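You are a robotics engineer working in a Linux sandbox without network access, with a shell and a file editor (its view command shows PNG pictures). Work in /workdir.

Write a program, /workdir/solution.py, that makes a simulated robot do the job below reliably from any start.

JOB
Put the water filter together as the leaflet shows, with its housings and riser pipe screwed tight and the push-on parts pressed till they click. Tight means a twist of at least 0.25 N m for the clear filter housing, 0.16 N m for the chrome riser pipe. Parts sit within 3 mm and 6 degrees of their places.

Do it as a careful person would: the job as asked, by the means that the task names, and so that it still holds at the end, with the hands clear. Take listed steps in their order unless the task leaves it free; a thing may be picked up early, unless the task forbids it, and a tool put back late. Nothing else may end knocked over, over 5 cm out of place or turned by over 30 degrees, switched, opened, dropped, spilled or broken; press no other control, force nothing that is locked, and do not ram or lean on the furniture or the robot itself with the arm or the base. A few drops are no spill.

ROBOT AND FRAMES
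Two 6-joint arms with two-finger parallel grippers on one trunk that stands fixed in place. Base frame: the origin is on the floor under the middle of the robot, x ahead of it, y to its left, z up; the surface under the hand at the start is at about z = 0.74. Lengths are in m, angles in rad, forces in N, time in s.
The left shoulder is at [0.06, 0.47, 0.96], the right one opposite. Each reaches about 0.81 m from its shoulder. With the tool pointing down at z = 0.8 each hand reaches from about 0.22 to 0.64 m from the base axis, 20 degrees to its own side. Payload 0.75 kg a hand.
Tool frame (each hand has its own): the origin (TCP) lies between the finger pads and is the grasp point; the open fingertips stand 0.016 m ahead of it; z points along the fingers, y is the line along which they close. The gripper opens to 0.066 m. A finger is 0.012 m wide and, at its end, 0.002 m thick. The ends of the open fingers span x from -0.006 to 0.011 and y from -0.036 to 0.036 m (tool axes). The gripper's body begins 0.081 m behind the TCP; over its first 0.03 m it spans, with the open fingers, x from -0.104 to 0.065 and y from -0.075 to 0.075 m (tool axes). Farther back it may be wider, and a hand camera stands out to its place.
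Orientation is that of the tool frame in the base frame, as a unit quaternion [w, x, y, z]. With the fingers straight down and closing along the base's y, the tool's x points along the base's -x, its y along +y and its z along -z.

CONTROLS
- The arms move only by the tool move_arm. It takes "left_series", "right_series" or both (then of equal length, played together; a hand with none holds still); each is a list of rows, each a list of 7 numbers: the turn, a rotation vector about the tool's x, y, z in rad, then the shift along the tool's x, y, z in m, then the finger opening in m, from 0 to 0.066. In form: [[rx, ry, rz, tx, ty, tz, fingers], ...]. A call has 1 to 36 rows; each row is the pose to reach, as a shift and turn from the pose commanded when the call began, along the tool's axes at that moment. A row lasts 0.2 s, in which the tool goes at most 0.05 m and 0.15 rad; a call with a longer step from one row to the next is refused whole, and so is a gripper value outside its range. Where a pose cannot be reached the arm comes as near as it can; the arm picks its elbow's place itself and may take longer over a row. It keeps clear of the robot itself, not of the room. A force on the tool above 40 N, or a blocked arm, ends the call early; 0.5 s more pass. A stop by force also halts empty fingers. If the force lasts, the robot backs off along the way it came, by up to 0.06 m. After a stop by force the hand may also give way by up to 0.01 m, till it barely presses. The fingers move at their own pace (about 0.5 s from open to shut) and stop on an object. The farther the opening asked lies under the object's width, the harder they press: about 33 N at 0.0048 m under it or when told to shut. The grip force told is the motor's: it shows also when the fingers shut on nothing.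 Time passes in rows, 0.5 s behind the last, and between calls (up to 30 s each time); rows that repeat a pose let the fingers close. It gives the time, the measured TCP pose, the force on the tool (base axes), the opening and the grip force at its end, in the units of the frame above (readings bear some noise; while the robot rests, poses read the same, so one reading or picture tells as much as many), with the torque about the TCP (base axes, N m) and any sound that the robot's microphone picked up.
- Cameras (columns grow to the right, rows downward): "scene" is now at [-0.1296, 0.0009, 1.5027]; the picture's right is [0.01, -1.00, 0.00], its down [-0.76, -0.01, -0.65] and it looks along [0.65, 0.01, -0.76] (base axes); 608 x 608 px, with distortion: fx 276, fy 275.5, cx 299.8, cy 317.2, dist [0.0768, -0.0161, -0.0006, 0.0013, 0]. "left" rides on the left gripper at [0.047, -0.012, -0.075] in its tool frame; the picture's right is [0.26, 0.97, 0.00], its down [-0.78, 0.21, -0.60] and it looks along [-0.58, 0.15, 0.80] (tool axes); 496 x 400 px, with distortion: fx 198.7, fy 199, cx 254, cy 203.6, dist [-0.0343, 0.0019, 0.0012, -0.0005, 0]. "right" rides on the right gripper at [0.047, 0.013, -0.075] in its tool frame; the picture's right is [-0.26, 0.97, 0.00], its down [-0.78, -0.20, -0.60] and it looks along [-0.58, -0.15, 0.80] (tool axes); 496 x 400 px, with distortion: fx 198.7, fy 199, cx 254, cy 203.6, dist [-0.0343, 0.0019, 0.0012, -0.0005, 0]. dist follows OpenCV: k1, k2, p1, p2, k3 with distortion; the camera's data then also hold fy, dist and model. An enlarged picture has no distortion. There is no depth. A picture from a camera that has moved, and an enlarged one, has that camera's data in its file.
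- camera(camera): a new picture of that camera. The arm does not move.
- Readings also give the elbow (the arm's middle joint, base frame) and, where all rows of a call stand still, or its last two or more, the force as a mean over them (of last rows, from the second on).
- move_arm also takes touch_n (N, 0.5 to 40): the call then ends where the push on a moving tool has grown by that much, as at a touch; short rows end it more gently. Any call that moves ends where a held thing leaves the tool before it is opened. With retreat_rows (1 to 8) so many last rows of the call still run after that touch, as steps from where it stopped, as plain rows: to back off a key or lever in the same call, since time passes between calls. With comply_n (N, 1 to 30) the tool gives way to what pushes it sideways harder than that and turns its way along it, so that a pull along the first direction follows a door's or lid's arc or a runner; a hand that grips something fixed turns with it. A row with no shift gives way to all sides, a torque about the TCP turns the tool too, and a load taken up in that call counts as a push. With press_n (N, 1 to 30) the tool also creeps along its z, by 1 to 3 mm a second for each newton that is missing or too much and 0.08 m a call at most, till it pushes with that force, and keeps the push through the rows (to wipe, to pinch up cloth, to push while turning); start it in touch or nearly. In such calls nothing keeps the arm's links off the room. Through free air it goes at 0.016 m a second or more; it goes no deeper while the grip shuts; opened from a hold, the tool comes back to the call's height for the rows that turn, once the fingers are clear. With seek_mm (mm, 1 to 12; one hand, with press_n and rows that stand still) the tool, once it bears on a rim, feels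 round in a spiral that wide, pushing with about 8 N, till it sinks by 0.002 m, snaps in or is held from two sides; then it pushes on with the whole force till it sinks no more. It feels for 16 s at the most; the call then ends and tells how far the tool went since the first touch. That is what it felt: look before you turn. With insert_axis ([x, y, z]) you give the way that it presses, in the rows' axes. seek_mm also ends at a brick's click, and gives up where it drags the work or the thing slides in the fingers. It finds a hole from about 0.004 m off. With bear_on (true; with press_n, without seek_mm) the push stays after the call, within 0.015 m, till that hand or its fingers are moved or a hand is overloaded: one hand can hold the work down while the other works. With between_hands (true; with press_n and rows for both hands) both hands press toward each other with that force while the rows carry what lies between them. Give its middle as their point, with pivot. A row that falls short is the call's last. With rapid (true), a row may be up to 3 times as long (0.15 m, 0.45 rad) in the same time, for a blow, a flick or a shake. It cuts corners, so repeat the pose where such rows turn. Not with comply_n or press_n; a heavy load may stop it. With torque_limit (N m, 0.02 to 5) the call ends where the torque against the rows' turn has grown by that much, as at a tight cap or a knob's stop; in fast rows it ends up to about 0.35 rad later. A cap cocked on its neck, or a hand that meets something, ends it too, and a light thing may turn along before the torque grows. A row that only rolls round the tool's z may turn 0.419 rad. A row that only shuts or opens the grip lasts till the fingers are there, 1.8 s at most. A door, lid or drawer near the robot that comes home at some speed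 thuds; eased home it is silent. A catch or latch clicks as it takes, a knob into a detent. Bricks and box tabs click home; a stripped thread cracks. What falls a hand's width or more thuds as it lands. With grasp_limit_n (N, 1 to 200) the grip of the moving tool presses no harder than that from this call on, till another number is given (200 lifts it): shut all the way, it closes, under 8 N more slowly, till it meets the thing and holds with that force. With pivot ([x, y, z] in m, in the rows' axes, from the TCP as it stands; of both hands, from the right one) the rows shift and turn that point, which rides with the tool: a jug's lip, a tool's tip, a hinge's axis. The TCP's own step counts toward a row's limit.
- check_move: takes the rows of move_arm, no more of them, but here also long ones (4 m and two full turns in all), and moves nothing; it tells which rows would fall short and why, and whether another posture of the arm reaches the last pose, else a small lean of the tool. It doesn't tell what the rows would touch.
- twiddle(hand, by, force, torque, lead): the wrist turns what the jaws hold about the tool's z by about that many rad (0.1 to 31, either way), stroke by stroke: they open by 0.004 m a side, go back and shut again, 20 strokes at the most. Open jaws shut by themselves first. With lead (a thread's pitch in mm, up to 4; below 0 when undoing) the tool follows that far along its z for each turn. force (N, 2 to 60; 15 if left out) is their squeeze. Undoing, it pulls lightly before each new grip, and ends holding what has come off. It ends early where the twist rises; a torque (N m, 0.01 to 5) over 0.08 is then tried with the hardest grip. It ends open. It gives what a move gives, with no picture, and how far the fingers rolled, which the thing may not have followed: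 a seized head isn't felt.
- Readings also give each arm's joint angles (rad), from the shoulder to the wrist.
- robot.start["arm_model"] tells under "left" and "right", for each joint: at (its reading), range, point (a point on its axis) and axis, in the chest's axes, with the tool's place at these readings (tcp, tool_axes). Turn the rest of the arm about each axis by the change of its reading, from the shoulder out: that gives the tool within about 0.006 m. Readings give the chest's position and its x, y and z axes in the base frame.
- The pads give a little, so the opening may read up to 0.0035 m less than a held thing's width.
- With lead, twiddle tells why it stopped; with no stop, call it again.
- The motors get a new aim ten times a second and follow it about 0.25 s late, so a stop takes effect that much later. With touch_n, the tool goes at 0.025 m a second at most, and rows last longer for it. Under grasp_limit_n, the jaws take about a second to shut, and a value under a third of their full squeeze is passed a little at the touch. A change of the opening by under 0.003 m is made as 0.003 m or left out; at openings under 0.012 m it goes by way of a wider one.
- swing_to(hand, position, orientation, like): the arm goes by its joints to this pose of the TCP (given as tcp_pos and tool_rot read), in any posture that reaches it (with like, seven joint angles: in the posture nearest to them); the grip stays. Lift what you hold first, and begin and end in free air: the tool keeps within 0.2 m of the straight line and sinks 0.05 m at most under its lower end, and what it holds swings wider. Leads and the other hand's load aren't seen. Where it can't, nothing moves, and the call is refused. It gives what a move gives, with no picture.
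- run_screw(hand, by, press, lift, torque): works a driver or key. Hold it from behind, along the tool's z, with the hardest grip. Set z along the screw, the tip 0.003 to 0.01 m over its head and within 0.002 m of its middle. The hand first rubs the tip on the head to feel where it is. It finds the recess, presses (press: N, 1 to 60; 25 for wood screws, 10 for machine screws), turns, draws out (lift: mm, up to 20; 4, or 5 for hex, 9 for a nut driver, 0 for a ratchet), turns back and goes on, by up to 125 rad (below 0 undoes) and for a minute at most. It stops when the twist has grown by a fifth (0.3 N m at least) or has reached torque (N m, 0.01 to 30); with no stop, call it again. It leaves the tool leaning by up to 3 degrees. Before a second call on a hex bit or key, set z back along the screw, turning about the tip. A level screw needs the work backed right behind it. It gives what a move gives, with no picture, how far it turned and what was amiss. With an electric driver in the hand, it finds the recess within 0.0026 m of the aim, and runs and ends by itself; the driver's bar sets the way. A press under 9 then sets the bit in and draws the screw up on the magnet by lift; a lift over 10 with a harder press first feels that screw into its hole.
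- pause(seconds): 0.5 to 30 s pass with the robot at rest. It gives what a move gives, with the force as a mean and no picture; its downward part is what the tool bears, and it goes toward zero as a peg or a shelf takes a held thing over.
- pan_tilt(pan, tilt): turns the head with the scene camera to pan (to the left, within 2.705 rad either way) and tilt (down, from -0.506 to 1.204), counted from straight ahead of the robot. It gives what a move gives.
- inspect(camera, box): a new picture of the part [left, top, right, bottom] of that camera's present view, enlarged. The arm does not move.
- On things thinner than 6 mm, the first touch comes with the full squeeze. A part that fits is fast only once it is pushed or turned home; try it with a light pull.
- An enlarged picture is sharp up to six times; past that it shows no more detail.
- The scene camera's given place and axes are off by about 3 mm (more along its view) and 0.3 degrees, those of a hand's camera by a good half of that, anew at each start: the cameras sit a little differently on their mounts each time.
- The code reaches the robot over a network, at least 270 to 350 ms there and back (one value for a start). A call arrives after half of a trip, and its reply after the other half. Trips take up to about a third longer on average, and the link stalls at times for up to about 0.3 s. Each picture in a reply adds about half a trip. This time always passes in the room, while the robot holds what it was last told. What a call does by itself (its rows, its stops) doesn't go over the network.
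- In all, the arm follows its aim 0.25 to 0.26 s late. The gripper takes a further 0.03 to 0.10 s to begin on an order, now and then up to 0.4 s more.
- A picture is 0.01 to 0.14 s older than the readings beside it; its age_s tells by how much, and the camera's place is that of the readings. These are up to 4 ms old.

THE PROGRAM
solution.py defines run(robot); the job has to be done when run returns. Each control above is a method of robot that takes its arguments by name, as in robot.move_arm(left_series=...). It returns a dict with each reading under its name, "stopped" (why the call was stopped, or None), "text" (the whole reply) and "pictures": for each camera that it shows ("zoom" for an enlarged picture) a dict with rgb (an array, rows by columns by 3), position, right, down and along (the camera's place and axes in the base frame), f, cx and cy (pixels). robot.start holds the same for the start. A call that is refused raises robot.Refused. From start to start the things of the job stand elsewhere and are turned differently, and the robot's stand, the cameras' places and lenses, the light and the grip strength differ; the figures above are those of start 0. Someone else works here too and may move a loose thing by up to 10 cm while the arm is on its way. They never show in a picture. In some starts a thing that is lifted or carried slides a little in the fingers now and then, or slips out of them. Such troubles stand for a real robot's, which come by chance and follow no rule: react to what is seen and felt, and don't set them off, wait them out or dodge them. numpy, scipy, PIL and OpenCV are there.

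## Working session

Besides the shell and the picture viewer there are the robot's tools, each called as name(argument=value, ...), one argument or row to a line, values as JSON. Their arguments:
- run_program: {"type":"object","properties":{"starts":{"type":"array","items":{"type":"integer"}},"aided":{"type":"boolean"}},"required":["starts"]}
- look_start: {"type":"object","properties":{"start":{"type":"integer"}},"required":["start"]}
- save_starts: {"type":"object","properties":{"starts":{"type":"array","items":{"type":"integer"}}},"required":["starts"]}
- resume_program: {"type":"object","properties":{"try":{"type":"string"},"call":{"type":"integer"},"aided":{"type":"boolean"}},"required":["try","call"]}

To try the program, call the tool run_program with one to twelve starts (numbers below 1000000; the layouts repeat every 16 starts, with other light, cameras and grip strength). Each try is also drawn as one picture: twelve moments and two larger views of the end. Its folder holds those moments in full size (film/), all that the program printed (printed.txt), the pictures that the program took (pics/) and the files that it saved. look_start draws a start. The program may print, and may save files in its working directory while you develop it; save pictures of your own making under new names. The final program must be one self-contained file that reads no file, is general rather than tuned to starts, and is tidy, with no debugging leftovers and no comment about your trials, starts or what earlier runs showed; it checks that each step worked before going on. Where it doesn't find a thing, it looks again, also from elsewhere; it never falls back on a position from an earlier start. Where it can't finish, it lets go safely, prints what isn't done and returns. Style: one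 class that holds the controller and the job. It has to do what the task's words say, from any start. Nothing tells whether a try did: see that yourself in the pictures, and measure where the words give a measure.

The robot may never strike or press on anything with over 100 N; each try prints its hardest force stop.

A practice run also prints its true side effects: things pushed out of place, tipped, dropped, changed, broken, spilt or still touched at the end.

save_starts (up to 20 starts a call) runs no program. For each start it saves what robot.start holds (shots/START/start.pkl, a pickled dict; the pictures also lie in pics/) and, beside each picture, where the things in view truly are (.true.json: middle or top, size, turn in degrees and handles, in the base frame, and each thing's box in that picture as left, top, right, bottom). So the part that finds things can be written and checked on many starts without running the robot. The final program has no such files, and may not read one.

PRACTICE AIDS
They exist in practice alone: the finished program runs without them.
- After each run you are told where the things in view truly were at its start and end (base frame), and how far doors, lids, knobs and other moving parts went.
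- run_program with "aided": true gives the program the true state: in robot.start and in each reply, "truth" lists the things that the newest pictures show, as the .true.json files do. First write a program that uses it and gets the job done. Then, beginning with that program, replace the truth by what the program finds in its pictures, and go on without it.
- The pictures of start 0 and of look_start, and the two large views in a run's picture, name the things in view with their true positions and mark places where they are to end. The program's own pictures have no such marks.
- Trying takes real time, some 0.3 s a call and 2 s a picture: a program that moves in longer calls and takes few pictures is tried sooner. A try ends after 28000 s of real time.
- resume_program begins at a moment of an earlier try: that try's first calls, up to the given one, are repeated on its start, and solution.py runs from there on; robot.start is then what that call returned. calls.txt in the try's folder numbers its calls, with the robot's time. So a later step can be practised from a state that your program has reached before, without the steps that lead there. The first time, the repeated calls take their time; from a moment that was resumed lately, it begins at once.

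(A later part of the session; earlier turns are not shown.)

View /workdir/tmp/a.png

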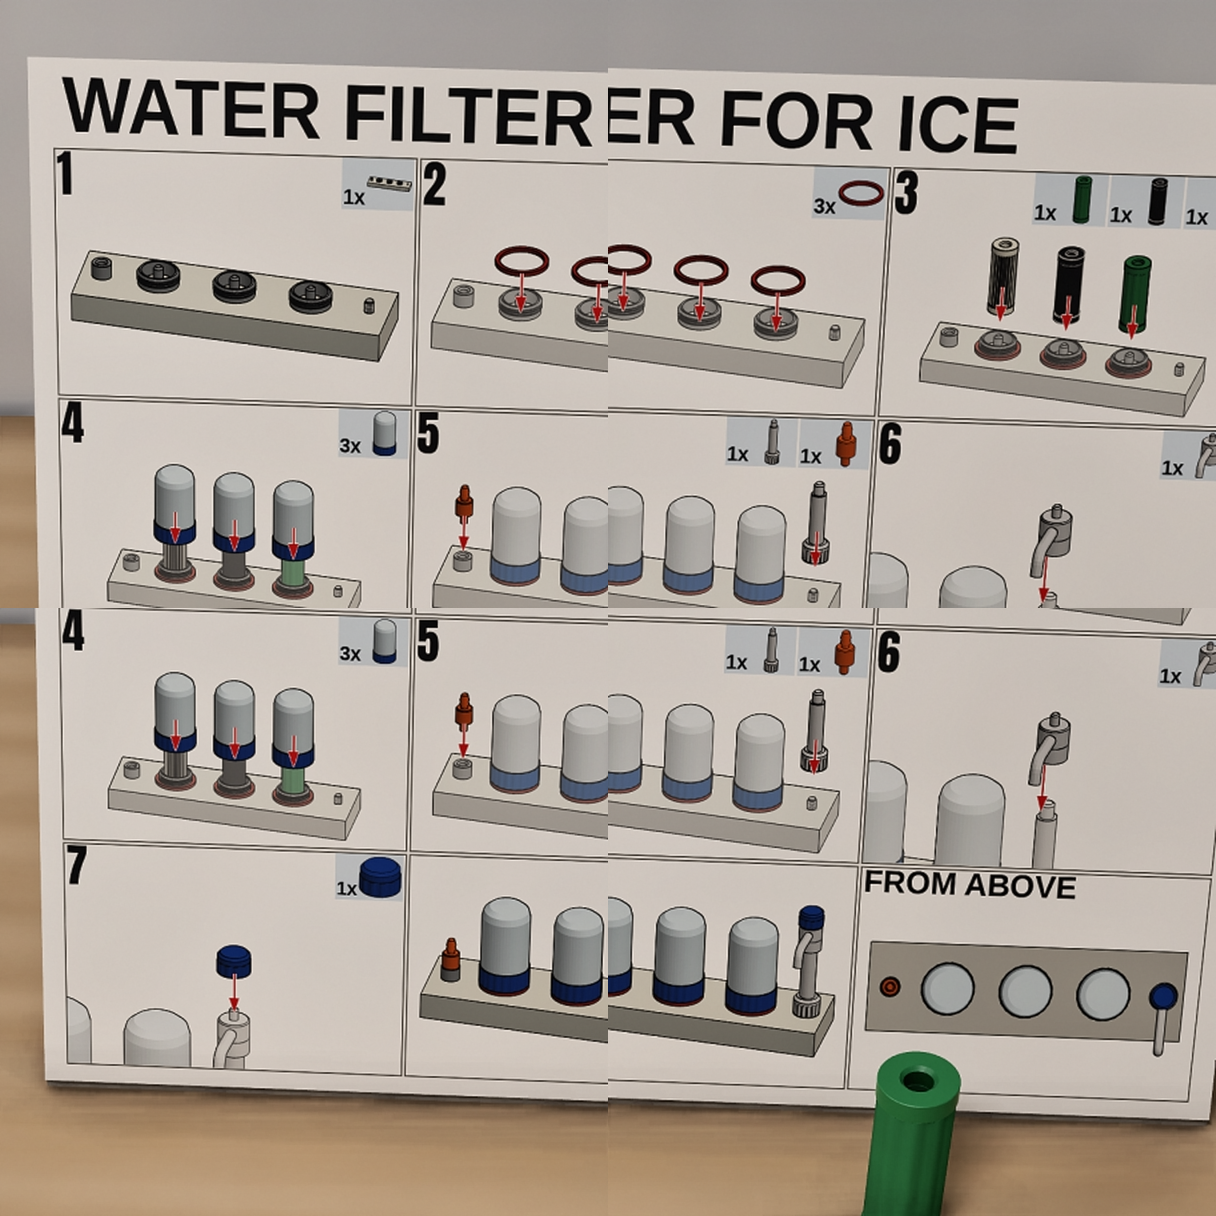

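View /workdir/tmp/b.png

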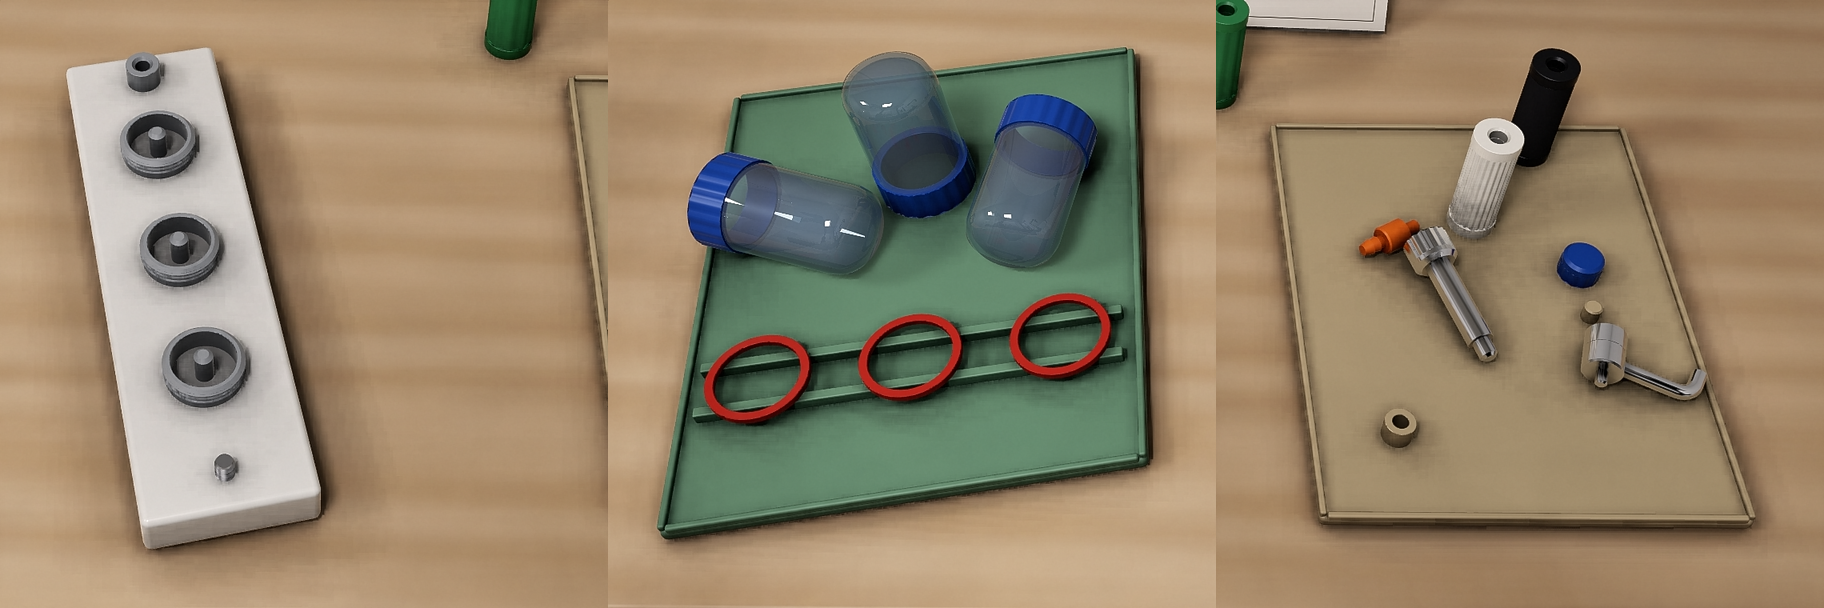

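View /workdir/runs/002_start0/film.png

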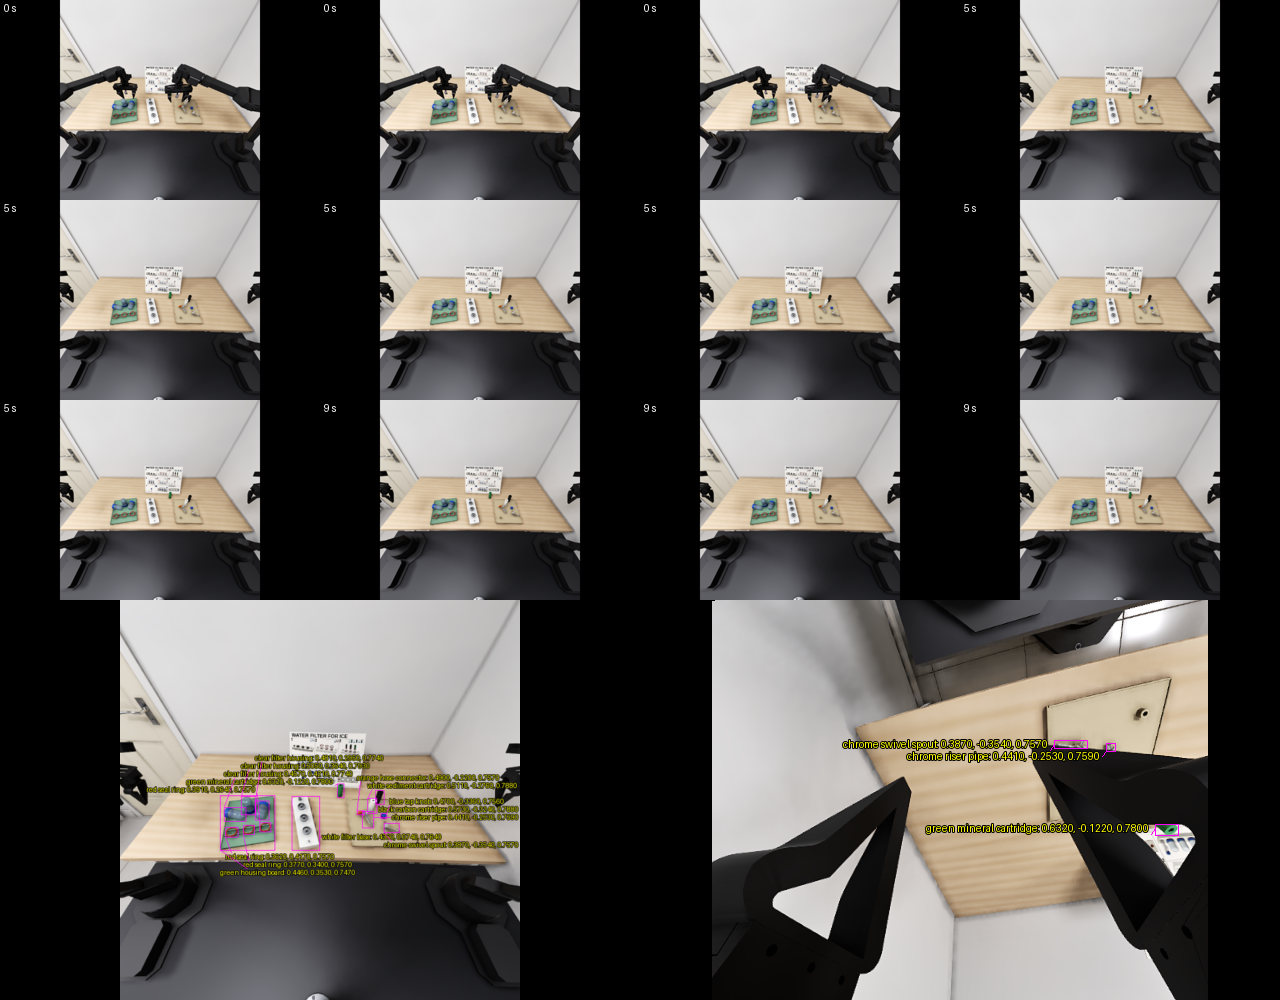

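```bash
cd /workdir; python3 -c "
import json,pickle,collections
D=collections.defaultdict(list)
for i in range(16):
    seen={}
    for c in ['scene','left','right']:
        for t in json.load(open(f'shots/{i}/pics/000_{c}.true.json'))['things']:
            seen[(t['name'],tuple(t['centre']))]=t
    for t in seen.values(): D[t['name']].append((i,t))
    d=pickle.load(open(f'shots/{i}/start.pkl','rb'))
    p=d['pictures']
    print(i,p['scene']['position'],p['scene']['f'],p['left']['f'],p['right']['f'],d['head pan, tilt'],d['chest position'],d['left_tcp_pos'],d['right_tcp_pos'])
for n in D:
    print(n, set(tuple(t['size']) for i,t in D[n]))
    if 'ring' in n: continue
    print('   '+' | '.join('%d: %d %d %d y%d t%d'%(i,*[round(1000*v) for v in t['centre']],t['yaw'],t['tilt']) for i,t in D[n]))
"
cat > solution.py <<'EOF'
import numpy as np, cv2, json
def proj(p,X):
    d=np.array(X)-p['position']; c=np.array([d@p['right'],d@p['down'],d@p['along']])
    K=np.array([[p['f'],0,p['cx']],[0,p['fy'],p['cy']],[0,0,1]])
    return cv2.projectPoints(c[None],np.zeros(3),np.zeros(3),K,p['dist'])[0].ravel()
def run(robot):
    s=robot.start
    r=robot.swing_to(hand='left',position=[0.25,0.58,1.1],orientation=[0,0,1,0])
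    r=robot.swing_to(hand='right',position=[0.25,-0.62,1.1],orientation=[0,0,1,0])
    r=robot.camera(camera='scene'); p=r['pictures']['scene']
    T=r['truth']; json.dump(T,open('truth.json','w'))
    g={t['name']:t['centre'] for t in T}
    b=np.array(g['white filter base'])
    pts=[b,g['green housing board'],np.array(g['beige cartridge board'])+[-0.04,-0.02,0],np.array(g['beige cartridge board'])+[0.2,0.05,0.03],b+[0.3,-0.08,0.12]]
    for X,h in zip(pts,[60,60,65,60,65]):
        u,v=proj(p,X)
        robot.inspect(camera='scene',box=[int(u-h),int(v-h),int(u+h),int(v+h)])
EOF
```

```text
0 [-1.2960e-01  9.0000e-04  1.5027e+00] 276.0 198.7 198.7 [0.012, 0.866] [-0.0, -0.0, 0.96] [0.3524, 0.2243, 1.0261] [0.27, -0.1021, 1.0788]
1 [-0.1312 -0.0075  1.5008] 284.8 198.7 198.7 [-0.099, 0.888] [-0.0001, 0.0, 0.9597] [0.3744, 0.1843, 1.0026] [0.2636, -0.1173, 1.0815]
2 [-0.1368 -0.0044  1.4935] 280.7 198.7 198.7 [-0.063, 0.99] [0.0002, 0.0, 0.9598] [0.2713, 0.0989, 1.07] [0.323, -0.1409, 1.0573]
3 [-0.13   -0.0054  1.5024] 305.9 198.7 198.7 [-0.07, 0.869] [0.0, -0.0, 0.9599] [0.342, 0.0864, 0.9846] [0.3614, -0.2076, 1.0503]
4 [-0.1358 -0.0046  1.4948] 284.1 198.7 198.7 [-0.063, 0.97] [-0.0, -0.0001, 0.9599] [0.3938, 0.1366, 0.9612] [0.3446, -0.2359, 1.0546]
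5 [-0.1366 -0.0041  1.4938] 290.1 198.7 198.7 [-0.058, 0.986] [0.0001, 0.0002, 0.9599] [0.3351, 0.1114, 1.0174] [0.3286, -0.7134, 1.0274]
6 [-0.128   0.0055  1.5053] 264.6 198.7 198.7 [0.07, 0.831] [-0.0002, -0.0003, 0.9598] [0.3017, 0.1846, 1.073] [0.3382, -0.1, 1.0416]
7 [-0.1339 -0.0038  1.4969] 223.0 198.7 198.7 [-0.052, 0.942] [0.0001, -0.0, 0.9599] [0.3235, 0.1425, 1.0618] [0.3379, -0.1017, 1.0432]
8 [-0.1238 -0.0091  1.5135] 234.2 198.7 198.7 [-0.11, 0.731] [0.0001, 0.0, 0.96] [0.3376, 0.103, 1.0434] [0.3607, -0.2092, 1.0383]
9 [-1.2350e-01  6.0000e-04  1.5131e+00] 236.8 198.7 198.7 [0.009, 0.737] [-0.0001, -0.0001, 0.96] [0.283, 0.0562, 1.0596] [0.3704, -0.1906, 1.0105]
10 [-1.2480e-01  1.2000e-03  1.5107e+00] 277.7 198.7 198.7 [0.016, 0.764] [0.0001, -0.0, 0.9601] [0.3584, 0.2148, 1.0591] [0.3365, -0.1051, 0.9934]
11 [-0.1329  0.0093  1.4989] 251.6 198.7 198.7 [0.126, 0.916] [-0.0001, -0.0001, 0.9599] [0.3511, 0.226, 1.0805] [0.347, -0.0612, 1.006]
12 [-1.2790e-01 -1.1000e-03  1.5054e+00] 251.6 198.7 198.7 [-0.012, 0.831] [0.0002, -0.0, 0.96] [0.3728, 0.187, 0.9862] [0.374, -0.1842, 1.0027]
13 [-1.379e-01  7.000e-04  1.492e+00] 284.7 198.7 198.7 [0.01, 1.011] [-0.0, -0.0, 0.96] [0.3316, 0.1223, 1.0448] [0.3298, -0.1244, 1.0109]
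14 [-0.1426  0.0099  1.4881] 228.3 198.7 198.7 [0.154, 1.068] [0.0002, -0.0001, 0.9599] [0.3369, 0.105, 1.0156] [0.379, -0.173, 0.9856]
15 [-0.1413  0.0122  1.4898] 222.4 198.7 198.7 [0.183, 1.044] [-0.0001, 0.0001, 0.9601] [0.347, 0.2333, 1.0819] [0.3332, -0.115, 1.0311]
white filter base {(0.316, 0.09, 0.048)}
   0: 436 74 764 y-168 t0 | 1: 467 -16 764 y-135 t0 | 2: 521 -17 764 y-5 t0 | 3: 570 -76 764 y25 t0 | 4: 535 -57 764 y-168 t0 | 5: 533 20 764 y172 t0 | 6: 372 29 764 y-112 t0 | 7: 488 139 764 y-174 t0 | 8: 480 -66 764 y160 t0 | 9: 447 -36 764 y-23 t0 | 10: 462 39 764 y23 t0 | 11: 475 81 764 y-134 t0 | 12: 476 -30 764 y163 t0 | 13: 437 8 764 y147 t0 | 14: 441 -30 764 y170 t0 | 15: 454 82 764 y76 t0
red seal ring {(0.053, 0.053, 0.004)}
white sediment cartridge {(0.03, 0.03, 0.08)}
   0: 511 -276 788 y48 t0 | 1: 503 -252 788 y8 t0 | 2: 563 -300 788 y-119 t0 | 3: 674 -413 788 y-72 t0 | 4: 566 -345 788 y-151 t0 | 5: 794 -376 780 y-6 t0 | 6: 485 -203 788 y96 t0 | 7: 712 -298 780 y47 t0 | 8: 704 -373 780 y69 t0 | 9: 644 -259 780 y7 t0 | 10: 646 -173 780 y114 t0 | 11: 522 -192 788 y70 t0 | 12: 692 -312 780 y-151 t0 | 13: 741 -304 780 y-41 t0 | 14: 562 -151 780 y-37 t0 | 15: 622 -123 780 y-87 t0
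black carbon cartridge {(0.03, 0.03, 0.08)}
   0: 573 -324 788 y89 t0 | 1: 521 -413 788 y126 t0 | 2: 611 -398 788 y16 t0 | 3: 811 -379 780 y-66 t0 | 4: 608 -467 788 y-157 t0 | 5: 687 -308 780 y-133 t0 | 6: 583 -177 780 y4 t0 | 7: 567 -366 788 y8 t0 | 8: 629 -218 780 y-23 t0 | 9: 525 -291 788 y69 t0 | 10: 534 -128 780 y-10 t0 | 11: 520 -305 788 y-75 t0 | 12: 541 -250 788 y48 t0 | 13: 522 -293 788 y120 t0 | 14: 585 -208 780 y54 t0 | 15: 536 -289 788 y83 t0
green mineral cartridge {(0.03, 0.03, 0.08)}
   0: 632 -122 780 y44 t0 | 1: 568 -279 780 y73 t0 | 2: 672 -162 780 y89 t0 | 3: 665 -344 788 y172 t0 | 4: 681 -245 780 y32 t0 | 5: 674 -238 780 y-116 t0 | 6: 508 -128 780 y-63 t0 | 7: 641 -265 780 y-38 t0 | 8: 654 -293 754 y95 t90 | 9: 669 -353 780 y101 t0 | 10: 540 -208 788 y108 t0 | 11: 676 -268 780 y105 t0 | 12: 648 -245 780 y109 t0 | 13: 561 -211 788 y-80 t0 | 14: 513 -274 788 y108 t0 | 15: 723 -222 780 y-40 t0
clear filter housing {(0.054, 0.054, 0.091)}
   0: 457 421 774 y-16 t91 | 0: 505 364 793 y101 t0 | 0: 481 295 774 y90 t91 | 1: 450 381 793 y83 t0 | 1: 441 303 793 y83 t0 | 1: 432 226 793 y83 t0 | 2: 555 338 793 y85 t0 | 2: 548 261 793 y85 t0 | 2: 501 203 774 y35 t91 | 3: 608 352 776 y-76 t89 | 3: 606 260 793 y78 t0 | 3: 565 195 774 y15 t91 | 4: 528 328 793 y90 t0 | 4: 528 250 793 y90 t0 | 4: 529 172 793 y90 t0 | 5: 516 336 774 y-21 t91 | 5: 549 278 793 y98 t0 | 5: 559 201 793 y98 t0 | 6: 429 419 793 y88 t0 | 6: 427 341 793 y88 t0 | 6: 424 263 793 y88 t0 | 7: 485 436 793 y85 t0 | 7: 479 358 793 y85 t0 | 7: 472 280 793 y85 t0 | 8: 509 360 793 y82 t0 | 8: 452 294 774 y1 t91 | 8: 487 205 793 y82 t0 | 9: 504 344 793 y83 t0 | 9: 494 267 793 y83 t0 | 9: 485 189 793 y83 t0 | 10: 451 451 774 y-179 t91 | 10: 462 379 774 y163 t91 | 10: 494 301 793 y91 t0 | 11: 500 475 793 y88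 t0 | 11: 498 397 793 y88 t0 | 11: 445 338 774 y136 t91 | 12: 478 356 793 y100 t0 | 12: 492 279 793 y100 t0 | 12: 471 200 774 y150 t91 | 13: 471 369 774 y-46 t91 | 13: 501 294 793 y95 t0 | 13: 507 216 793 y95 t0 | 14: 418 416 774 y-123 t91 | 14: 445 350 793 y79 t0 | 14: 431 273 793 y79 t0 | 15: 505 463 793 y90 t0 | 15: 466 389 774 y57 t91 | 15: 505 307 793 y90 t0
chrome riser pipe {(0.028, 0.028, 0.088)}
   0: 441 -253 759 y-98 t96 | 1: 281 -374 759 y74 t96 | 2: 516 -360 759 y-17 t96 | 3: 510 -252 759 y135 t96 | 4: 517 -285 761 y74 t93 | 5: 526 -259 759 y-140 t96 | 6: 328 -297 759 y53 t96 | 7: 461 -299 759 y-98 t96 | 8: 476 -257 759 y-146 t96 | 9: 533 -421 760 y-132 t93 | 10: 316 -314 759 y-11 t96 | 11: 350 -314 759 y-174 t96 | 12: 316 -272 759 y-55 t96 | 13: 553 -387 759 y-41 t90 | 14: 430 -269 759 y-32 t96 | 15: 474 -169 759 y-131 t96
chrome swivel spout {(0.024, 0.072, 0.037)}
   0: 387 -354 757 y-108 t90 | 1: 316 -474 749 y27 t90 | 2: 334 -276 754 y158 t90 | 3: 431 -435 758 y-137 t90 | 4: 489 -456 757 y164 t90 | 5: 356 -383 757 y68 t90 | 6: 383 -248 757 y-38 t90 | 7: 405 -325 757 y104 t90 | 8: 404 -383 757 y97 t90 | 9: 337 -405 757 y-173 t90 | 10: 318 -409 757 y-39 t90 | 11: 345 -220 757 y-35 t90 | 12: 460 -366 757 y81 t90 | 13: 417 -347 757 y138 t90 | 14: 435 -352 757 y174 t90 | 15: 323 -320 758 y86 t90
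blue tap knob {(0.026, 0.026, 0.016)}
   0: 470 -336 756 y129 t0 | 1: 442 -231 756 y-51 t0 | 2: 434 -231 756 y99 t0 | 3: 480 -320 756 y158 t0 | 4: 372 -392 756 y168 t0 | 5: 417 -214 756 y17 t0 | 6: 375 -395 756 y9 t0 | 7: 337 -388 756 y83 t0 | 8: 362 -278 756 y11 t0 | 9: 462 -383 756 y17 t0 | 10: 392 -339 756 y-38 t0 | 11: 444 -241 756 y-41 t0 | 12: 370 -215 756 y-42 t0 | 13: 391 -215 756 y-137 t0 | 14: 423 -399 756 y-81 t0 | 15: 380 -259 756 y56 t0
orange hose connector {(0.018, 0.018, 0.043)}
   0: 490 -220 757 y30 t90 | 1: 426 -477 749 y134 t90 | 2: 374 -242 757 y-100 t90 | 3: 605 -361 757 y47 t90 | 4: 446 -384 757 y-71 t90 | 5: 375 -432 760 y-5 t90 | 6: 399 -307 757 y154 t90 | 7: 442 -214 757 y117 t90 | 8: 317 -401 757 y138 t90 | 9: 372 -256 757 y50 t90 | 10: 319 -196 760 y-174 t90 | 11: 533 -355 760 y-9 t90 | 12: 457 -426 760 y-57 t90 | 13: 332 -145 749 y103 t90 | 14: 318 -291 757 y44 t90 | 15: 437 -287 757 y143 t90
green housing board {(0.24, 0.3, 0.015)}
   0: 446 353 747 y-79 t0 | 1: 382 310 747 y-97 t0 | 2: 488 266 747 y-95 t0 | 3: 548 273 747 y-102 t0 | 4: 468 250 747 y-90 t0 | 5: 489 270 747 y-82 t0 | 6: 367 343 747 y-92 t0 | 7: 419 363 747 y-95 t0 | 8: 439 291 747 y-98 t0 | 9: 435 274 747 y-97 t0 | 10: 432 378 747 y-89 t0 | 11: 438 399 747 y-92 t0 | 12: 433 268 747 y-80 t0 | 13: 441 289 747 y-85 t0 | 14: 386 361 747 y-101 t0 | 15: 445 385 747 y-90 t0
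beige cartridge board {(0.24, 0.3, 0.022)}
   0: 445 -275 751 y-90 t0 | 1: 399 -324 751 y-91 t0 | 2: 495 -325 751 y-90 t0 | 3: 555 -332 751 y-90 t0 | 4: 490 -372 751 y-92 t0 | 6: 359 -293 751 y-89 t0 | 7: 434 -301 751 y-86 t0 | 8: 445 -325 751 y-90 t0 | 9: 431 -317 751 y-91 t0 | 10: 422 -311 751 y-89 t0 | 11: 439 -242 751 y-87 t0 | 12: 415 -310 751 y-87 t0 | 13: 437 -279 751 y-90 t0 | 14: 388 -309 751 y-90 t0 | 15: 430 -230 751 y-94 t0
```

run_program(
  starts=[0,1,2,3,4,5,6,7],
  aided=true,
)

```text
start 0: the program crashed; ended at 6 s after 3 calls; force stops 0; side effects: none; picture: runs/003_start0/film.png
truly, at the start (base frame, m): white filter base middle [0.436, 0.074, 0.764], turned -168.0 degrees; red seal ring middle [0.362, 0.417, 0.757], turned 101.0 degrees; white sediment cartridge middle [0.511, -0.276, 0.788], turned 48.0 degrees; red seal ring middle [0.377, 0.34, 0.757], turned 101.0 degrees; black carbon cartridge middle [0.573, -0.324, 0.788], turned 89.0 degrees; red seal ring middle [0.391, 0.264, 0.757], turned 101.0 degrees; green mineral cartridge middle [0.632, -0.122, 0.78], turned 44.0 degrees; clear filter housing middle [0.457, 0.421, 0.774], turned -16.0 degrees; clear filter housing middle [0.505, 0.364, 0.793], turned 101.0 degrees; clear filter housing middle [0.481, 0.295, 0.774], turned 90.0 degrees; chrome riser pipe middle [0.441, -0.253, 0.759], turned -98.0 degrees; chrome swivel spout middle [0.387, -0.354, 0.757], turned -108.0 degrees; blue tap knob middle [0.47, -0.336, 0.756], turned 129.0 degrees; orange hose connector middle [0.49, -0.22, 0.757], turned 30.0 degrees; green housing board middle [0.446, 0.353, 0.747], turned -79.0 degrees; beige cartridge board middle [0.445, -0.275, 0.751], turned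 -90.0 degrees
truly, at the end (base frame, m): white filter base middle [0.436, 0.074, 0.764], turned -168.0 degrees; red seal ring middle [0.362, 0.417, 0.757], turned 101.0 degrees; white sediment cartridge middle [0.511, -0.276, 0.788], turned 48.0 degrees; red seal ring middle [0.377, 0.34, 0.757], turned 101.0 degrees; black carbon cartridge middle [0.573, -0.324, 0.788], turned 89.0 degrees; red seal ring middle [0.391, 0.264, 0.757], turned 101.0 degrees; green mineral cartridge middle [0.632, -0.122, 0.78], turned 44.0 degrees; clear filter housing middle [0.457, 0.421, 0.774], turned -16.0 degrees; clear filter housing middle [0.505, 0.364, 0.793], turned 101.0 degrees; clear filter housing middle [0.481, 0.295, 0.774], turned 90.0 degrees; chrome riser pipe middle [0.441, -0.253, 0.759], turned -98.0 degrees; chrome swivel spout middle [0.387, -0.354, 0.757], turned -108.0 degrees; blue tap knob middle [0.47, -0.336, 0.756], turned 129.0 degrees; orange hose connector middle [0.49, -0.22, 0.757], turned 30.0 degrees
Traceback (most recent call last):
  File "solution.py", line 14, in run
    pts=[b,g['green housing board'],np.array(g['beige cartridge board'])+[-0.04,-0.02,0],np.array(g['beige cartridge board'])+[0.2,0.05,0.03],b+[0.3,-0.08,0.12]]
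           ~^^^^^^^^^^^^^^^^^^^^^^^
KeyError: 'green housing board'

start 1: the program crashed; ended at 6 s after 3 calls; force stops 0; side effects: none; picture: runs/003_start1/film.png
truly, at the start (base frame, m): white filter base middle [0.467, -0.016, 0.764], turned -135.0 degrees; red seal ring middle [0.321, 0.396, 0.757], turned 83.0 degrees; white sediment cartridge middle [0.503, -0.252, 0.788], turned 8.0 degrees; red seal ring middle [0.312, 0.318, 0.757], turned 83.0 degrees; black carbon cartridge middle [0.521, -0.413, 0.788], turned 126.0 degrees; red seal ring middle [0.303, 0.241, 0.757], turned 83.0 degrees; green mineral cartridge middle [0.568, -0.279, 0.78], turned 73.0 degrees; clear filter housing middle [0.45, 0.381, 0.793], turned 83.0 degrees; clear filter housing middle [0.441, 0.303, 0.793], turned 83.0 degrees; clear filter housing middle [0.432, 0.226, 0.793], turned 83.0 degrees; chrome riser pipe middle [0.281, -0.374, 0.759], turned 74.0 degrees; chrome swivel spout middle [0.316, -0.474, 0.749], turned 27.0 degrees; blue tap knob middle [0.442, -0.231, 0.756], turned -51.0 degrees; orange hose connector middle [0.426, -0.477, 0.749], turned 134.0 degrees; green housing board middle [0.382, 0.31, 0.747], turned -97.0 degrees; beige cartridge board middle [0.399, -0.324, 0.751], turned -91.0 degrees
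truly, at the end (base frame, m): white filter base middle [0.467, -0.016, 0.764], turned -135.0 degrees; red seal ring middle [0.321, 0.396, 0.757], turned 83.0 degrees; white sediment cartridge middle [0.503, -0.252, 0.788], turned 8.0 degrees; red seal ring middle [0.312, 0.318, 0.757], turned 83.0 degrees; black carbon cartridge middle [0.521, -0.413, 0.788], turned 126.0 degrees; red seal ring middle [0.303, 0.241, 0.757], turned 83.0 degrees; green mineral cartridge middle [0.568, -0.279, 0.78], turned 73.0 degrees; clear filter housing middle [0.45, 0.381, 0.793], turned 83.0 degrees; clear filter housing middle [0.441, 0.303, 0.793], turned 83.0 degrees; clear filter housing middle [0.432, 0.226, 0.793], turned 83.0 degrees; chrome riser pipe middle [0.281, -0.374, 0.759], turned 74.0 degrees; chrome swivel spout middle [0.316, -0.474, 0.749], turned 27.0 degrees; blue tap knob middle [0.442, -0.231, 0.756], turned -51.0 degrees; orange hose connector middle [0.426, -0.477, 0.749], turned 134.0 degrees
Traceback (most recent call last):
  File "solution.py", line 14, in run
    pts=[b,g['green housing board'],np.array(g['beige cartridge board'])+[-0.04,-0.02,0],np.array(g['beige cartridge board'])+[0.2,0.05,0.03],b+[0.3,-0.08,0.12]]
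           ~^^^^^^^^^^^^^^^^^^^^^^^
KeyError: 'green housing board'

start 2: the program crashed; ended at 6 s after 3 calls; force stops 0; side effects: none; picture: runs/003_start2/film.png
truly, at the start (base frame, m): white filter base middle [0.521, -0.017, 0.764], turned -5.0 degrees; red seal ring middle [0.426, 0.35, 0.757], turned 85.0 degrees; white sediment cartridge middle [0.563, -0.3, 0.788], turned -119.0 degrees; red seal ring middle [0.419, 0.273, 0.757], turned 85.0 degrees; black carbon cartridge middle [0.611, -0.398, 0.788], turned 16.0 degrees; red seal ring middle [0.412, 0.195, 0.757], turned 85.0 degrees; green mineral cartridge middle [0.672, -0.162, 0.78], turned 89.0 degrees; clear filter housing middle [0.555, 0.338, 0.793], turned 85.0 degrees; clear filter housing middle [0.548, 0.261, 0.793], turned 85.0 degrees; clear filter housing middle [0.501, 0.203, 0.774], turned 35.0 degrees; chrome riser pipe middle [0.516, -0.36, 0.759], turned -17.0 degrees; chrome swivel spout middle [0.334, -0.276, 0.754], turned 158.0 degrees; blue tap knob middle [0.434, -0.231, 0.756], turned 99.0 degrees; orange hose connector middle [0.374, -0.242, 0.757], turned -100.0 degrees; beige cartridge board middle [0.495, -0.325, 0.751], turned -90.0 degrees; green housing board middle [0.488, 0.266, 0.747], turned -95.0 degrees
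truly, at the end (base frame, m): white filter base middle [0.521, -0.017, 0.764], turned -5.0 degrees; red seal ring middle [0.426, 0.35, 0.757], turned 85.0 degrees; white sediment cartridge middle [0.563, -0.3, 0.788], turned -119.0 degrees; red seal ring middle [0.419, 0.273, 0.757], turned 85.0 degrees; black carbon cartridge middle [0.611, -0.398, 0.788], turned 16.0 degrees; red seal ring middle [0.412, 0.195, 0.757], turned 85.0 degrees; green mineral cartridge middle [0.672, -0.162, 0.78], turned 89.0 degrees; clear filter housing middle [0.555, 0.338, 0.793], turned 85.0 degrees; clear filter housing middle [0.548, 0.261, 0.793], turned 85.0 degrees; clear filter housing middle [0.501, 0.203, 0.774], turned 35.0 degrees; chrome riser pipe middle [0.516, -0.36, 0.759], turned -17.0 degrees; chrome swivel spout middle [0.334, -0.276, 0.754], turned 158.0 degrees; blue tap knob middle [0.434, -0.231, 0.756], turned 99.0 degrees; orange hose connector middle [0.374, -0.242, 0.757], turned -100.0 degrees
Traceback (most recent call last):
  File "solution.py", line 14, in run
    pts=[b,g['green housing board'],np.array(g['beige cartridge board'])+[-0.04,-0.02,0],np.array(g['beige cartridge board'])+[0.2,0.05,0.03],b+[0.3,-0.08,0.12]]
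           ~^^^^^^^^^^^^^^^^^^^^^^^
KeyError: 'green housing board'

start 3: the program crashed; ended at 6 s after 3 calls; force stops 0; side effects: none; picture: runs/003_start3/film.png
truly, at the start (base frame, m): white filter base middle [0.57, -0.076, 0.764], turned 25.0 degrees; red seal ring middle [0.496, 0.364, 0.757], turned 78.0 degrees; white sediment cartridge middle [0.674, -0.413, 0.788], turned -72.0 degrees; red seal ring middle [0.479, 0.288, 0.757], turned 78.0 degrees; black carbon cartridge middle [0.811, -0.379, 0.78], turned -66.0 degrees; red seal ring middle [0.463, 0.211, 0.757], turned 78.0 degrees; green mineral cartridge middle [0.665, -0.344, 0.788], turned 172.0 degrees; clear filter housing middle [0.608, 0.352, 0.776], turned -76.0 degrees; clear filter housing middle [0.606, 0.26, 0.793], turned 78.0 degrees; clear filter housing middle [0.565, 0.195, 0.774], turned 15.0 degrees; chrome riser pipe middle [0.51, -0.252, 0.759], turned 135.0 degrees; chrome swivel spout middle [0.431, -0.435, 0.758], turned -137.0 degrees; blue tap knob middle [0.48, -0.32, 0.756], turned 158.0 degrees; orange hose connector middle [0.605, -0.361, 0.757], turned 47.0 degrees; green housing board middle [0.548, 0.273, 0.747], turned -102.0 degrees; beige cartridge board middle [0.555, -0.332, 0.751], turned -90.0 degrees
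truly, at the end (base frame, m): white filter base middle [0.57, -0.076, 0.764], turned 25.0 degrees; red seal ring middle [0.496, 0.364, 0.757], turned 78.0 degrees; white sediment cartridge middle [0.674, -0.413, 0.788], turned -72.0 degrees; red seal ring middle [0.479, 0.288, 0.757], turned 78.0 degrees; black carbon cartridge middle [0.811, -0.379, 0.78], turned -66.0 degrees; red seal ring middle [0.463, 0.211, 0.757], turned 78.0 degrees; green mineral cartridge middle [0.665, -0.344, 0.788], turned 172.0 degrees; clear filter housing middle [0.608, 0.352, 0.776], turned -76.0 degrees; clear filter housing middle [0.606, 0.26, 0.793], turned 78.0 degrees; clear filter housing middle [0.565, 0.195, 0.774], turned 15.0 degrees; chrome riser pipe middle [0.51, -0.252, 0.759], turned 135.0 degrees; chrome swivel spout middle [0.431, -0.435, 0.758], turned -137.0 degrees; blue tap knob middle [0.48, -0.32, 0.756], turned 158.0 degrees; orange hose connector middle [0.605, -0.361, 0.757], turned 47.0 degrees
Traceback (most recent call last):
  File "solution.py", line 14, in run
    pts=[b,g['green housing board'],np.array(g['beige cartridge board'])+[-0.04,-0.02,0],np.array(g['beige cartridge board'])+[0.2,0.05,0.03],b+[0.3,-0.08,0.12]]
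           ~^^^^^^^^^^^^^^^^^^^^^^^
KeyError: 'green housing board'

start 4: the program crashed; ended at 6 s after 3 calls; force stops 0; side effects: none; picture: runs/003_start4/film.png
truly, at the start (base frame, m): white filter base middle [0.535, -0.057, 0.764], turned -168.0 degrees; red seal ring middle [0.398, 0.327, 0.757], turned 90.0 degrees; white sediment cartridge middle [0.566, -0.345, 0.788], turned -151.0 degrees; red seal ring middle [0.398, 0.249, 0.757], turned 90.0 degrees; black carbon cartridge middle [0.608, -0.467, 0.788], turned -157.0 degrees; red seal ring middle [0.399, 0.171, 0.757], turned 90.0 degrees; green mineral cartridge middle [0.681, -0.245, 0.78], turned 32.0 degrees; clear filter housing middle [0.528, 0.328, 0.793], turned 90.0 degrees; clear filter housing middle [0.528, 0.25, 0.793], turned 90.0 degrees; clear filter housing middle [0.529, 0.172, 0.793], turned 90.0 degrees; chrome riser pipe middle [0.517, -0.285, 0.761], turned 74.0 degrees; chrome swivel spout middle [0.489, -0.456, 0.757], turned 164.0 degrees; blue tap knob middle [0.372, -0.392, 0.756], turned 168.0 degrees; orange hose connector middle [0.446, -0.384, 0.757], turned -71.0 degrees; green housing board middle [0.468, 0.25, 0.747], turned -90.0 degrees; beige cartridge board middle [0.49, -0.372, 0.751], turned -92.0 degrees
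truly, at the end (base frame, m): white filter base middle [0.535, -0.057, 0.764], turned -168.0 degrees; red seal ring middle [0.398, 0.327, 0.757], turned 90.0 degrees; white sediment cartridge middle [0.566, -0.345, 0.788], turned -151.0 degrees; red seal ring middle [0.398, 0.249, 0.757], turned 90.0 degrees; black carbon cartridge middle [0.608, -0.467, 0.788], turned -157.0 degrees; red seal ring middle [0.399, 0.171, 0.757], turned 90.0 degrees; green mineral cartridge middle [0.681, -0.245, 0.78], turned 32.0 degrees; clear filter housing middle [0.528, 0.328, 0.793], turned 90.0 degrees; clear filter housing middle [0.528, 0.25, 0.793], turned 90.0 degrees; clear filter housing middle [0.529, 0.172, 0.793], turned 90.0 degrees; chrome riser pipe middle [0.517, -0.285, 0.761], turned 74.0 degrees; chrome swivel spout middle [0.489, -0.456, 0.757], turned 164.0 degrees; blue tap knob middle [0.372, -0.392, 0.756], turned 168.0 degrees; orange hose connector middle [0.446, -0.384, 0.757], turned -71.0 degrees
Traceback (most recent call last):
  File "solution.py", line 14, in run
    pts=[b,g['green housing board'],np.array(g['beige cartridge board'])+[-0.04,-0.02,0],np.array(g['beige cartridge board'])+[0.2,0.05,0.03],b+[0.3,-0.08,0.12]]
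           ~^^^^^^^^^^^^^^^^^^^^^^^
KeyError: 'green housing board'

start 5: the program crashed; ended at 5 s after 3 calls; force stops 0; side effects: none; picture: runs/003_start5/film.png
truly, at the start (base frame, m): white filter base middle [0.533, 0.02, 0.764], turned 172.0 degrees; red seal ring middle [0.41, 0.338, 0.757], turned 98.0 degrees; white sediment cartridge middle [0.794, -0.376, 0.78], turned -6.0 degrees; red seal ring middle [0.42, 0.261, 0.757], turned 98.0 degrees; black carbon cartridge middle [0.687, -0.308, 0.78], turned -133.0 degrees; red seal ring middle [0.43, 0.184, 0.757], turned 98.0 degrees; green mineral cartridge middle [0.674, -0.238, 0.78], turned -116.0 degrees; clear filter housing middle [0.516, 0.336, 0.774], turned -21.0 degrees; clear filter housing middle [0.549, 0.278, 0.793], turned 98.0 degrees; clear filter housing middle [0.559, 0.201, 0.793], turned 98.0 degrees; chrome riser pipe middle [0.526, -0.259, 0.759], turned -140.0 degrees; chrome swivel spout middle [0.356, -0.383, 0.757], turned 68.0 degrees; blue tap knob middle [0.417, -0.214, 0.756], turned 17.0 degrees; orange hose connector middle [0.375, -0.432, 0.76], turned -5.0 degrees; green housing board middle [0.489, 0.27, 0.747], turned -82.0 degrees
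truly, at the end (base frame, m): white filter base middle [0.533, 0.02, 0.764], turned 172.0 degrees; red seal ring middle [0.41, 0.338, 0.757], turned 98.0 degrees; white sediment cartridge middle [0.794, -0.376, 0.78], turned -6.0 degrees; red seal ring middle [0.42, 0.261, 0.757], turned 98.0 degrees; black carbon cartridge middle [0.687, -0.308, 0.78], turned -133.0 degrees; red seal ring middle [0.43, 0.184, 0.757], turned 98.0 degrees; green mineral cartridge middle [0.674, -0.238, 0.78], turned -116.0 degrees; clear filter housing middle [0.516, 0.336, 0.774], turned -21.0 degrees; clear filter housing middle [0.549, 0.278, 0.793], turned 98.0 degrees; clear filter housing middle [0.559, 0.201, 0.793], turned 98.0 degrees; chrome riser pipe middle [0.526, -0.259, 0.759], turned -140.0 degrees; chrome swivel spout middle [0.356, -0.383, 0.757], turned 68.0 degrees; blue tap knob middle [0.417, -0.214, 0.756], turned 17.0 degrees; orange hose connector middle [0.375, -0.432, 0.76], turned -5.0 degrees
Traceback (most recent call last):
  File "solution.py", line 14, in run
    pts=[b,g['green housing board'],np.array(g['beige cartridge board'])+[-0.04,-0.02,0],np.array(g['beige cartridge board'])+[0.2,0.05,0.03],b+[0.3,-0.08,0.12]]
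           ~^^^^^^^^^^^^^^^^^^^^^^^
KeyError: 'green housing board'

start 6: the program crashed; ended at 6 s after 3 calls; force stops 0; side effects: none; picture: runs/003_start6/film.png
truly, at the start (base frame, m): white filter base middle [0.372, 0.029, 0.764], turned -112.0 degrees; red seal ring middle [0.299, 0.423, 0.757], turned 88.0 degrees; white sediment cartridge middle [0.485, -0.203, 0.788], turned 96.0 degrees; red seal ring middle [0.297, 0.345, 0.757], turned 88.0 degrees; black carbon cartridge middle [0.583, -0.177, 0.78], turned 4.0 degrees; red seal ring middle [0.294, 0.267, 0.757], turned 88.0 degrees; green mineral cartridge middle [0.508, -0.128, 0.78], turned -63.0 degrees; clear filter housing middle [0.429, 0.419, 0.793], turned 88.0 degrees; clear filter housing middle [0.427, 0.341, 0.793], turned 88.0 degrees; clear filter housing middle [0.424, 0.263, 0.793], turned 88.0 degrees; chrome riser pipe middle [0.328, -0.297, 0.759], turned 53.0 degrees; chrome swivel spout middle [0.383, -0.248, 0.757], turned -38.0 degrees; blue tap knob middle [0.375, -0.395, 0.756], turned 9.0 degrees; orange hose connector middle [0.399, -0.307, 0.757], turned 154.0 degrees; beige cartridge board middle [0.359, -0.293, 0.751], turned -89.0 degrees; green housing board middle [0.367, 0.343, 0.747], turned -92.0 degrees
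truly, at the end (base frame, m): white filter base middle [0.372, 0.029, 0.764], turned -112.0 degrees; red seal ring middle [0.299, 0.423, 0.757], turned 88.0 degrees; white sediment cartridge middle [0.485, -0.203, 0.788], turned 96.0 degrees; red seal ring middle [0.297, 0.345, 0.757], turned 88.0 degrees; black carbon cartridge middle [0.583, -0.177, 0.78], turned 4.0 degrees; red seal ring middle [0.294, 0.267, 0.757], turned 88.0 degrees; green mineral cartridge middle [0.508, -0.128, 0.78], turned -63.0 degrees; clear filter housing middle [0.429, 0.419, 0.793], turned 88.0 degrees; clear filter housing middle [0.427, 0.341, 0.793], turned 88.0 degrees; clear filter housing middle [0.424, 0.263, 0.793], turned 88.0 degrees; chrome riser pipe middle [0.328, -0.297, 0.759], turned 53.0 degrees; chrome swivel spout middle [0.383, -0.248, 0.757], turned -38.0 degrees; blue tap knob middle [0.375, -0.395, 0.756], turned 9.0 degrees; orange hose connector middle [0.399, -0.307, 0.757], turned 154.0 degrees; green housing board middle [0.367, 0.343, 0.747], turned -92.0 degrees
Traceback (most recent call last):
  File "solution.py", line 14, in run
    pts=[b,g['green housing board'],np.array(g['beige cartridge board'])+[-0.04,-0.02,0],np.array(g['beige cartridge board'])+[0.2,0.05,0.03],b+[0.3,-0.08,0.12]]
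                                             ~^^^^^^^^^^^^^^^^^^^^^^^^^
KeyError: 'beige cartridge board'

start 7: the program crashed; ended at 6 s after 3 calls; force stops 0; side effects: none; picture: runs/003_start7/film.png
truly, at the start (base frame, m): white filter base middle [0.488, 0.139, 0.764], turned -174.0 degrees; red seal ring middle [0.355, 0.446, 0.757], turned 85.0 degrees; white sediment cartridge middle [0.712, -0.298, 0.78], turned 47.0 degrees; red seal ring middle [0.349, 0.369, 0.757], turned 85.0 degrees; black carbon cartridge middle [0.567, -0.366, 0.788], turned 8.0 degrees; red seal ring middle [0.343, 0.291, 0.757], turned 85.0 degrees; green mineral cartridge middle [0.641, -0.265, 0.78], turned -38.0 degrees; clear filter housing middle [0.485, 0.436, 0.793], turned 85.0 degrees; clear filter housing middle [0.479, 0.358, 0.793], turned 85.0 degrees; clear filter housing middle [0.472, 0.28, 0.793], turned 85.0 degrees; chrome riser pipe middle [0.461, -0.299, 0.759], turned -98.0 degrees; chrome swivel spout middle [0.405, -0.325, 0.757], turned 104.0 degrees; blue tap knob middle [0.337, -0.388, 0.756], turned 83.0 degrees; orange hose connector middle [0.442, -0.214, 0.757], turned 117.0 degrees; beige cartridge board middle [0.434, -0.301, 0.751], turned -86.0 degrees; green housing board middle [0.419, 0.363, 0.747], turned -95.0 degrees
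truly, at the end (base frame, m): white filter base middle [0.488, 0.139, 0.764], turned -174.0 degrees; red seal ring middle [0.355, 0.446, 0.757], turned 85.0 degrees; white sediment cartridge middle [0.712, -0.298, 0.78], turned 47.0 degrees; red seal ring middle [0.349, 0.369, 0.757], turned 85.0 degrees; black carbon cartridge middle [0.567, -0.366, 0.788], turned 8.0 degrees; red seal ring middle [0.343, 0.291, 0.757], turned 85.0 degrees; green mineral cartridge middle [0.641, -0.265, 0.78], turned -38.0 degrees; clear filter housing middle [0.485, 0.436, 0.793], turned 85.0 degrees; clear filter housing middle [0.479, 0.358, 0.793], turned 85.0 degrees; clear filter housing middle [0.472, 0.28, 0.793], turned 85.0 degrees; chrome riser pipe middle [0.461, -0.299, 0.759], turned -98.0 degrees; chrome swivel spout middle [0.405, -0.325, 0.757], turned 104.0 degrees; blue tap knob middle [0.337, -0.388, 0.756], turned 83.0 degrees; orange hose connector middle [0.442, -0.214, 0.757], turned 117.0 degrees; green housing board middle [0.419, 0.363, 0.747], turned -95.0 degrees
Traceback (most recent call last):
  File "solution.py", line 14, in run
    pts=[b,g['green housing board'],np.array(g['beige cartridge board'])+[-0.04,-0.02,0],np.array(g['beige cartridge board'])+[0.2,0.05,0.03],b+[0.3,-0.08,0.12]]
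                                             ~^^^^^^^^^^^^^^^^^^^^^^^^^
KeyError: 'beige cartridge board'
```

```bash
cd /workdir; cat > solution.py <<'EOF'
import numpy as np, cv2, json
def proj(p,X):
    d=np.array(X)-p['position']; c=np.array([d@p['right'],d@p['down'],d@p['along']])
    K=np.array([[p['f'],0,p['cx']],[0,p['fy'],p['cy']],[0,0,1]])
    return cv2.projectPoints(c[None],np.zeros(3),np.zeros(3),K,p['dist'])[0].ravel()
def run(robot):
    s=robot.start
    r=robot.swing_to(hand='left',position=[0.25,0.58,1.1],orientation=[0,0,1,0])
    r=robot.swing_to(hand='right',position=[0.25,-0.62,1.1],orientation=[0,0,1,0])
    r=robot.camera(camera='scene'); p=r['pictures']['scene']
    T=r['truth']; json.dump(T,open('truth.json','w'))
    def m(*ks): 
        A=np.array([t['centre'] for t in T if any(k in t['name'] for k in ks) and 'board' not in t['name']]); return (A.min(0)+A.max(0))/2
    b=m('base')
    pts=[b,m('ring','housing'),m('riser','spout','knob','hose'),m('cartridge'),[b[0]+0.3,0,0.86]]
    for X,h in zip(pts,[58,58,58,55,80]):
        u,v=proj(p,X); h=h*p['f']/276
        robot.inspect(camera='scene',box=[int(u-h),int(v-h),int(u+h),int(v+h)])
EOF
```

```text
(no output)
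```

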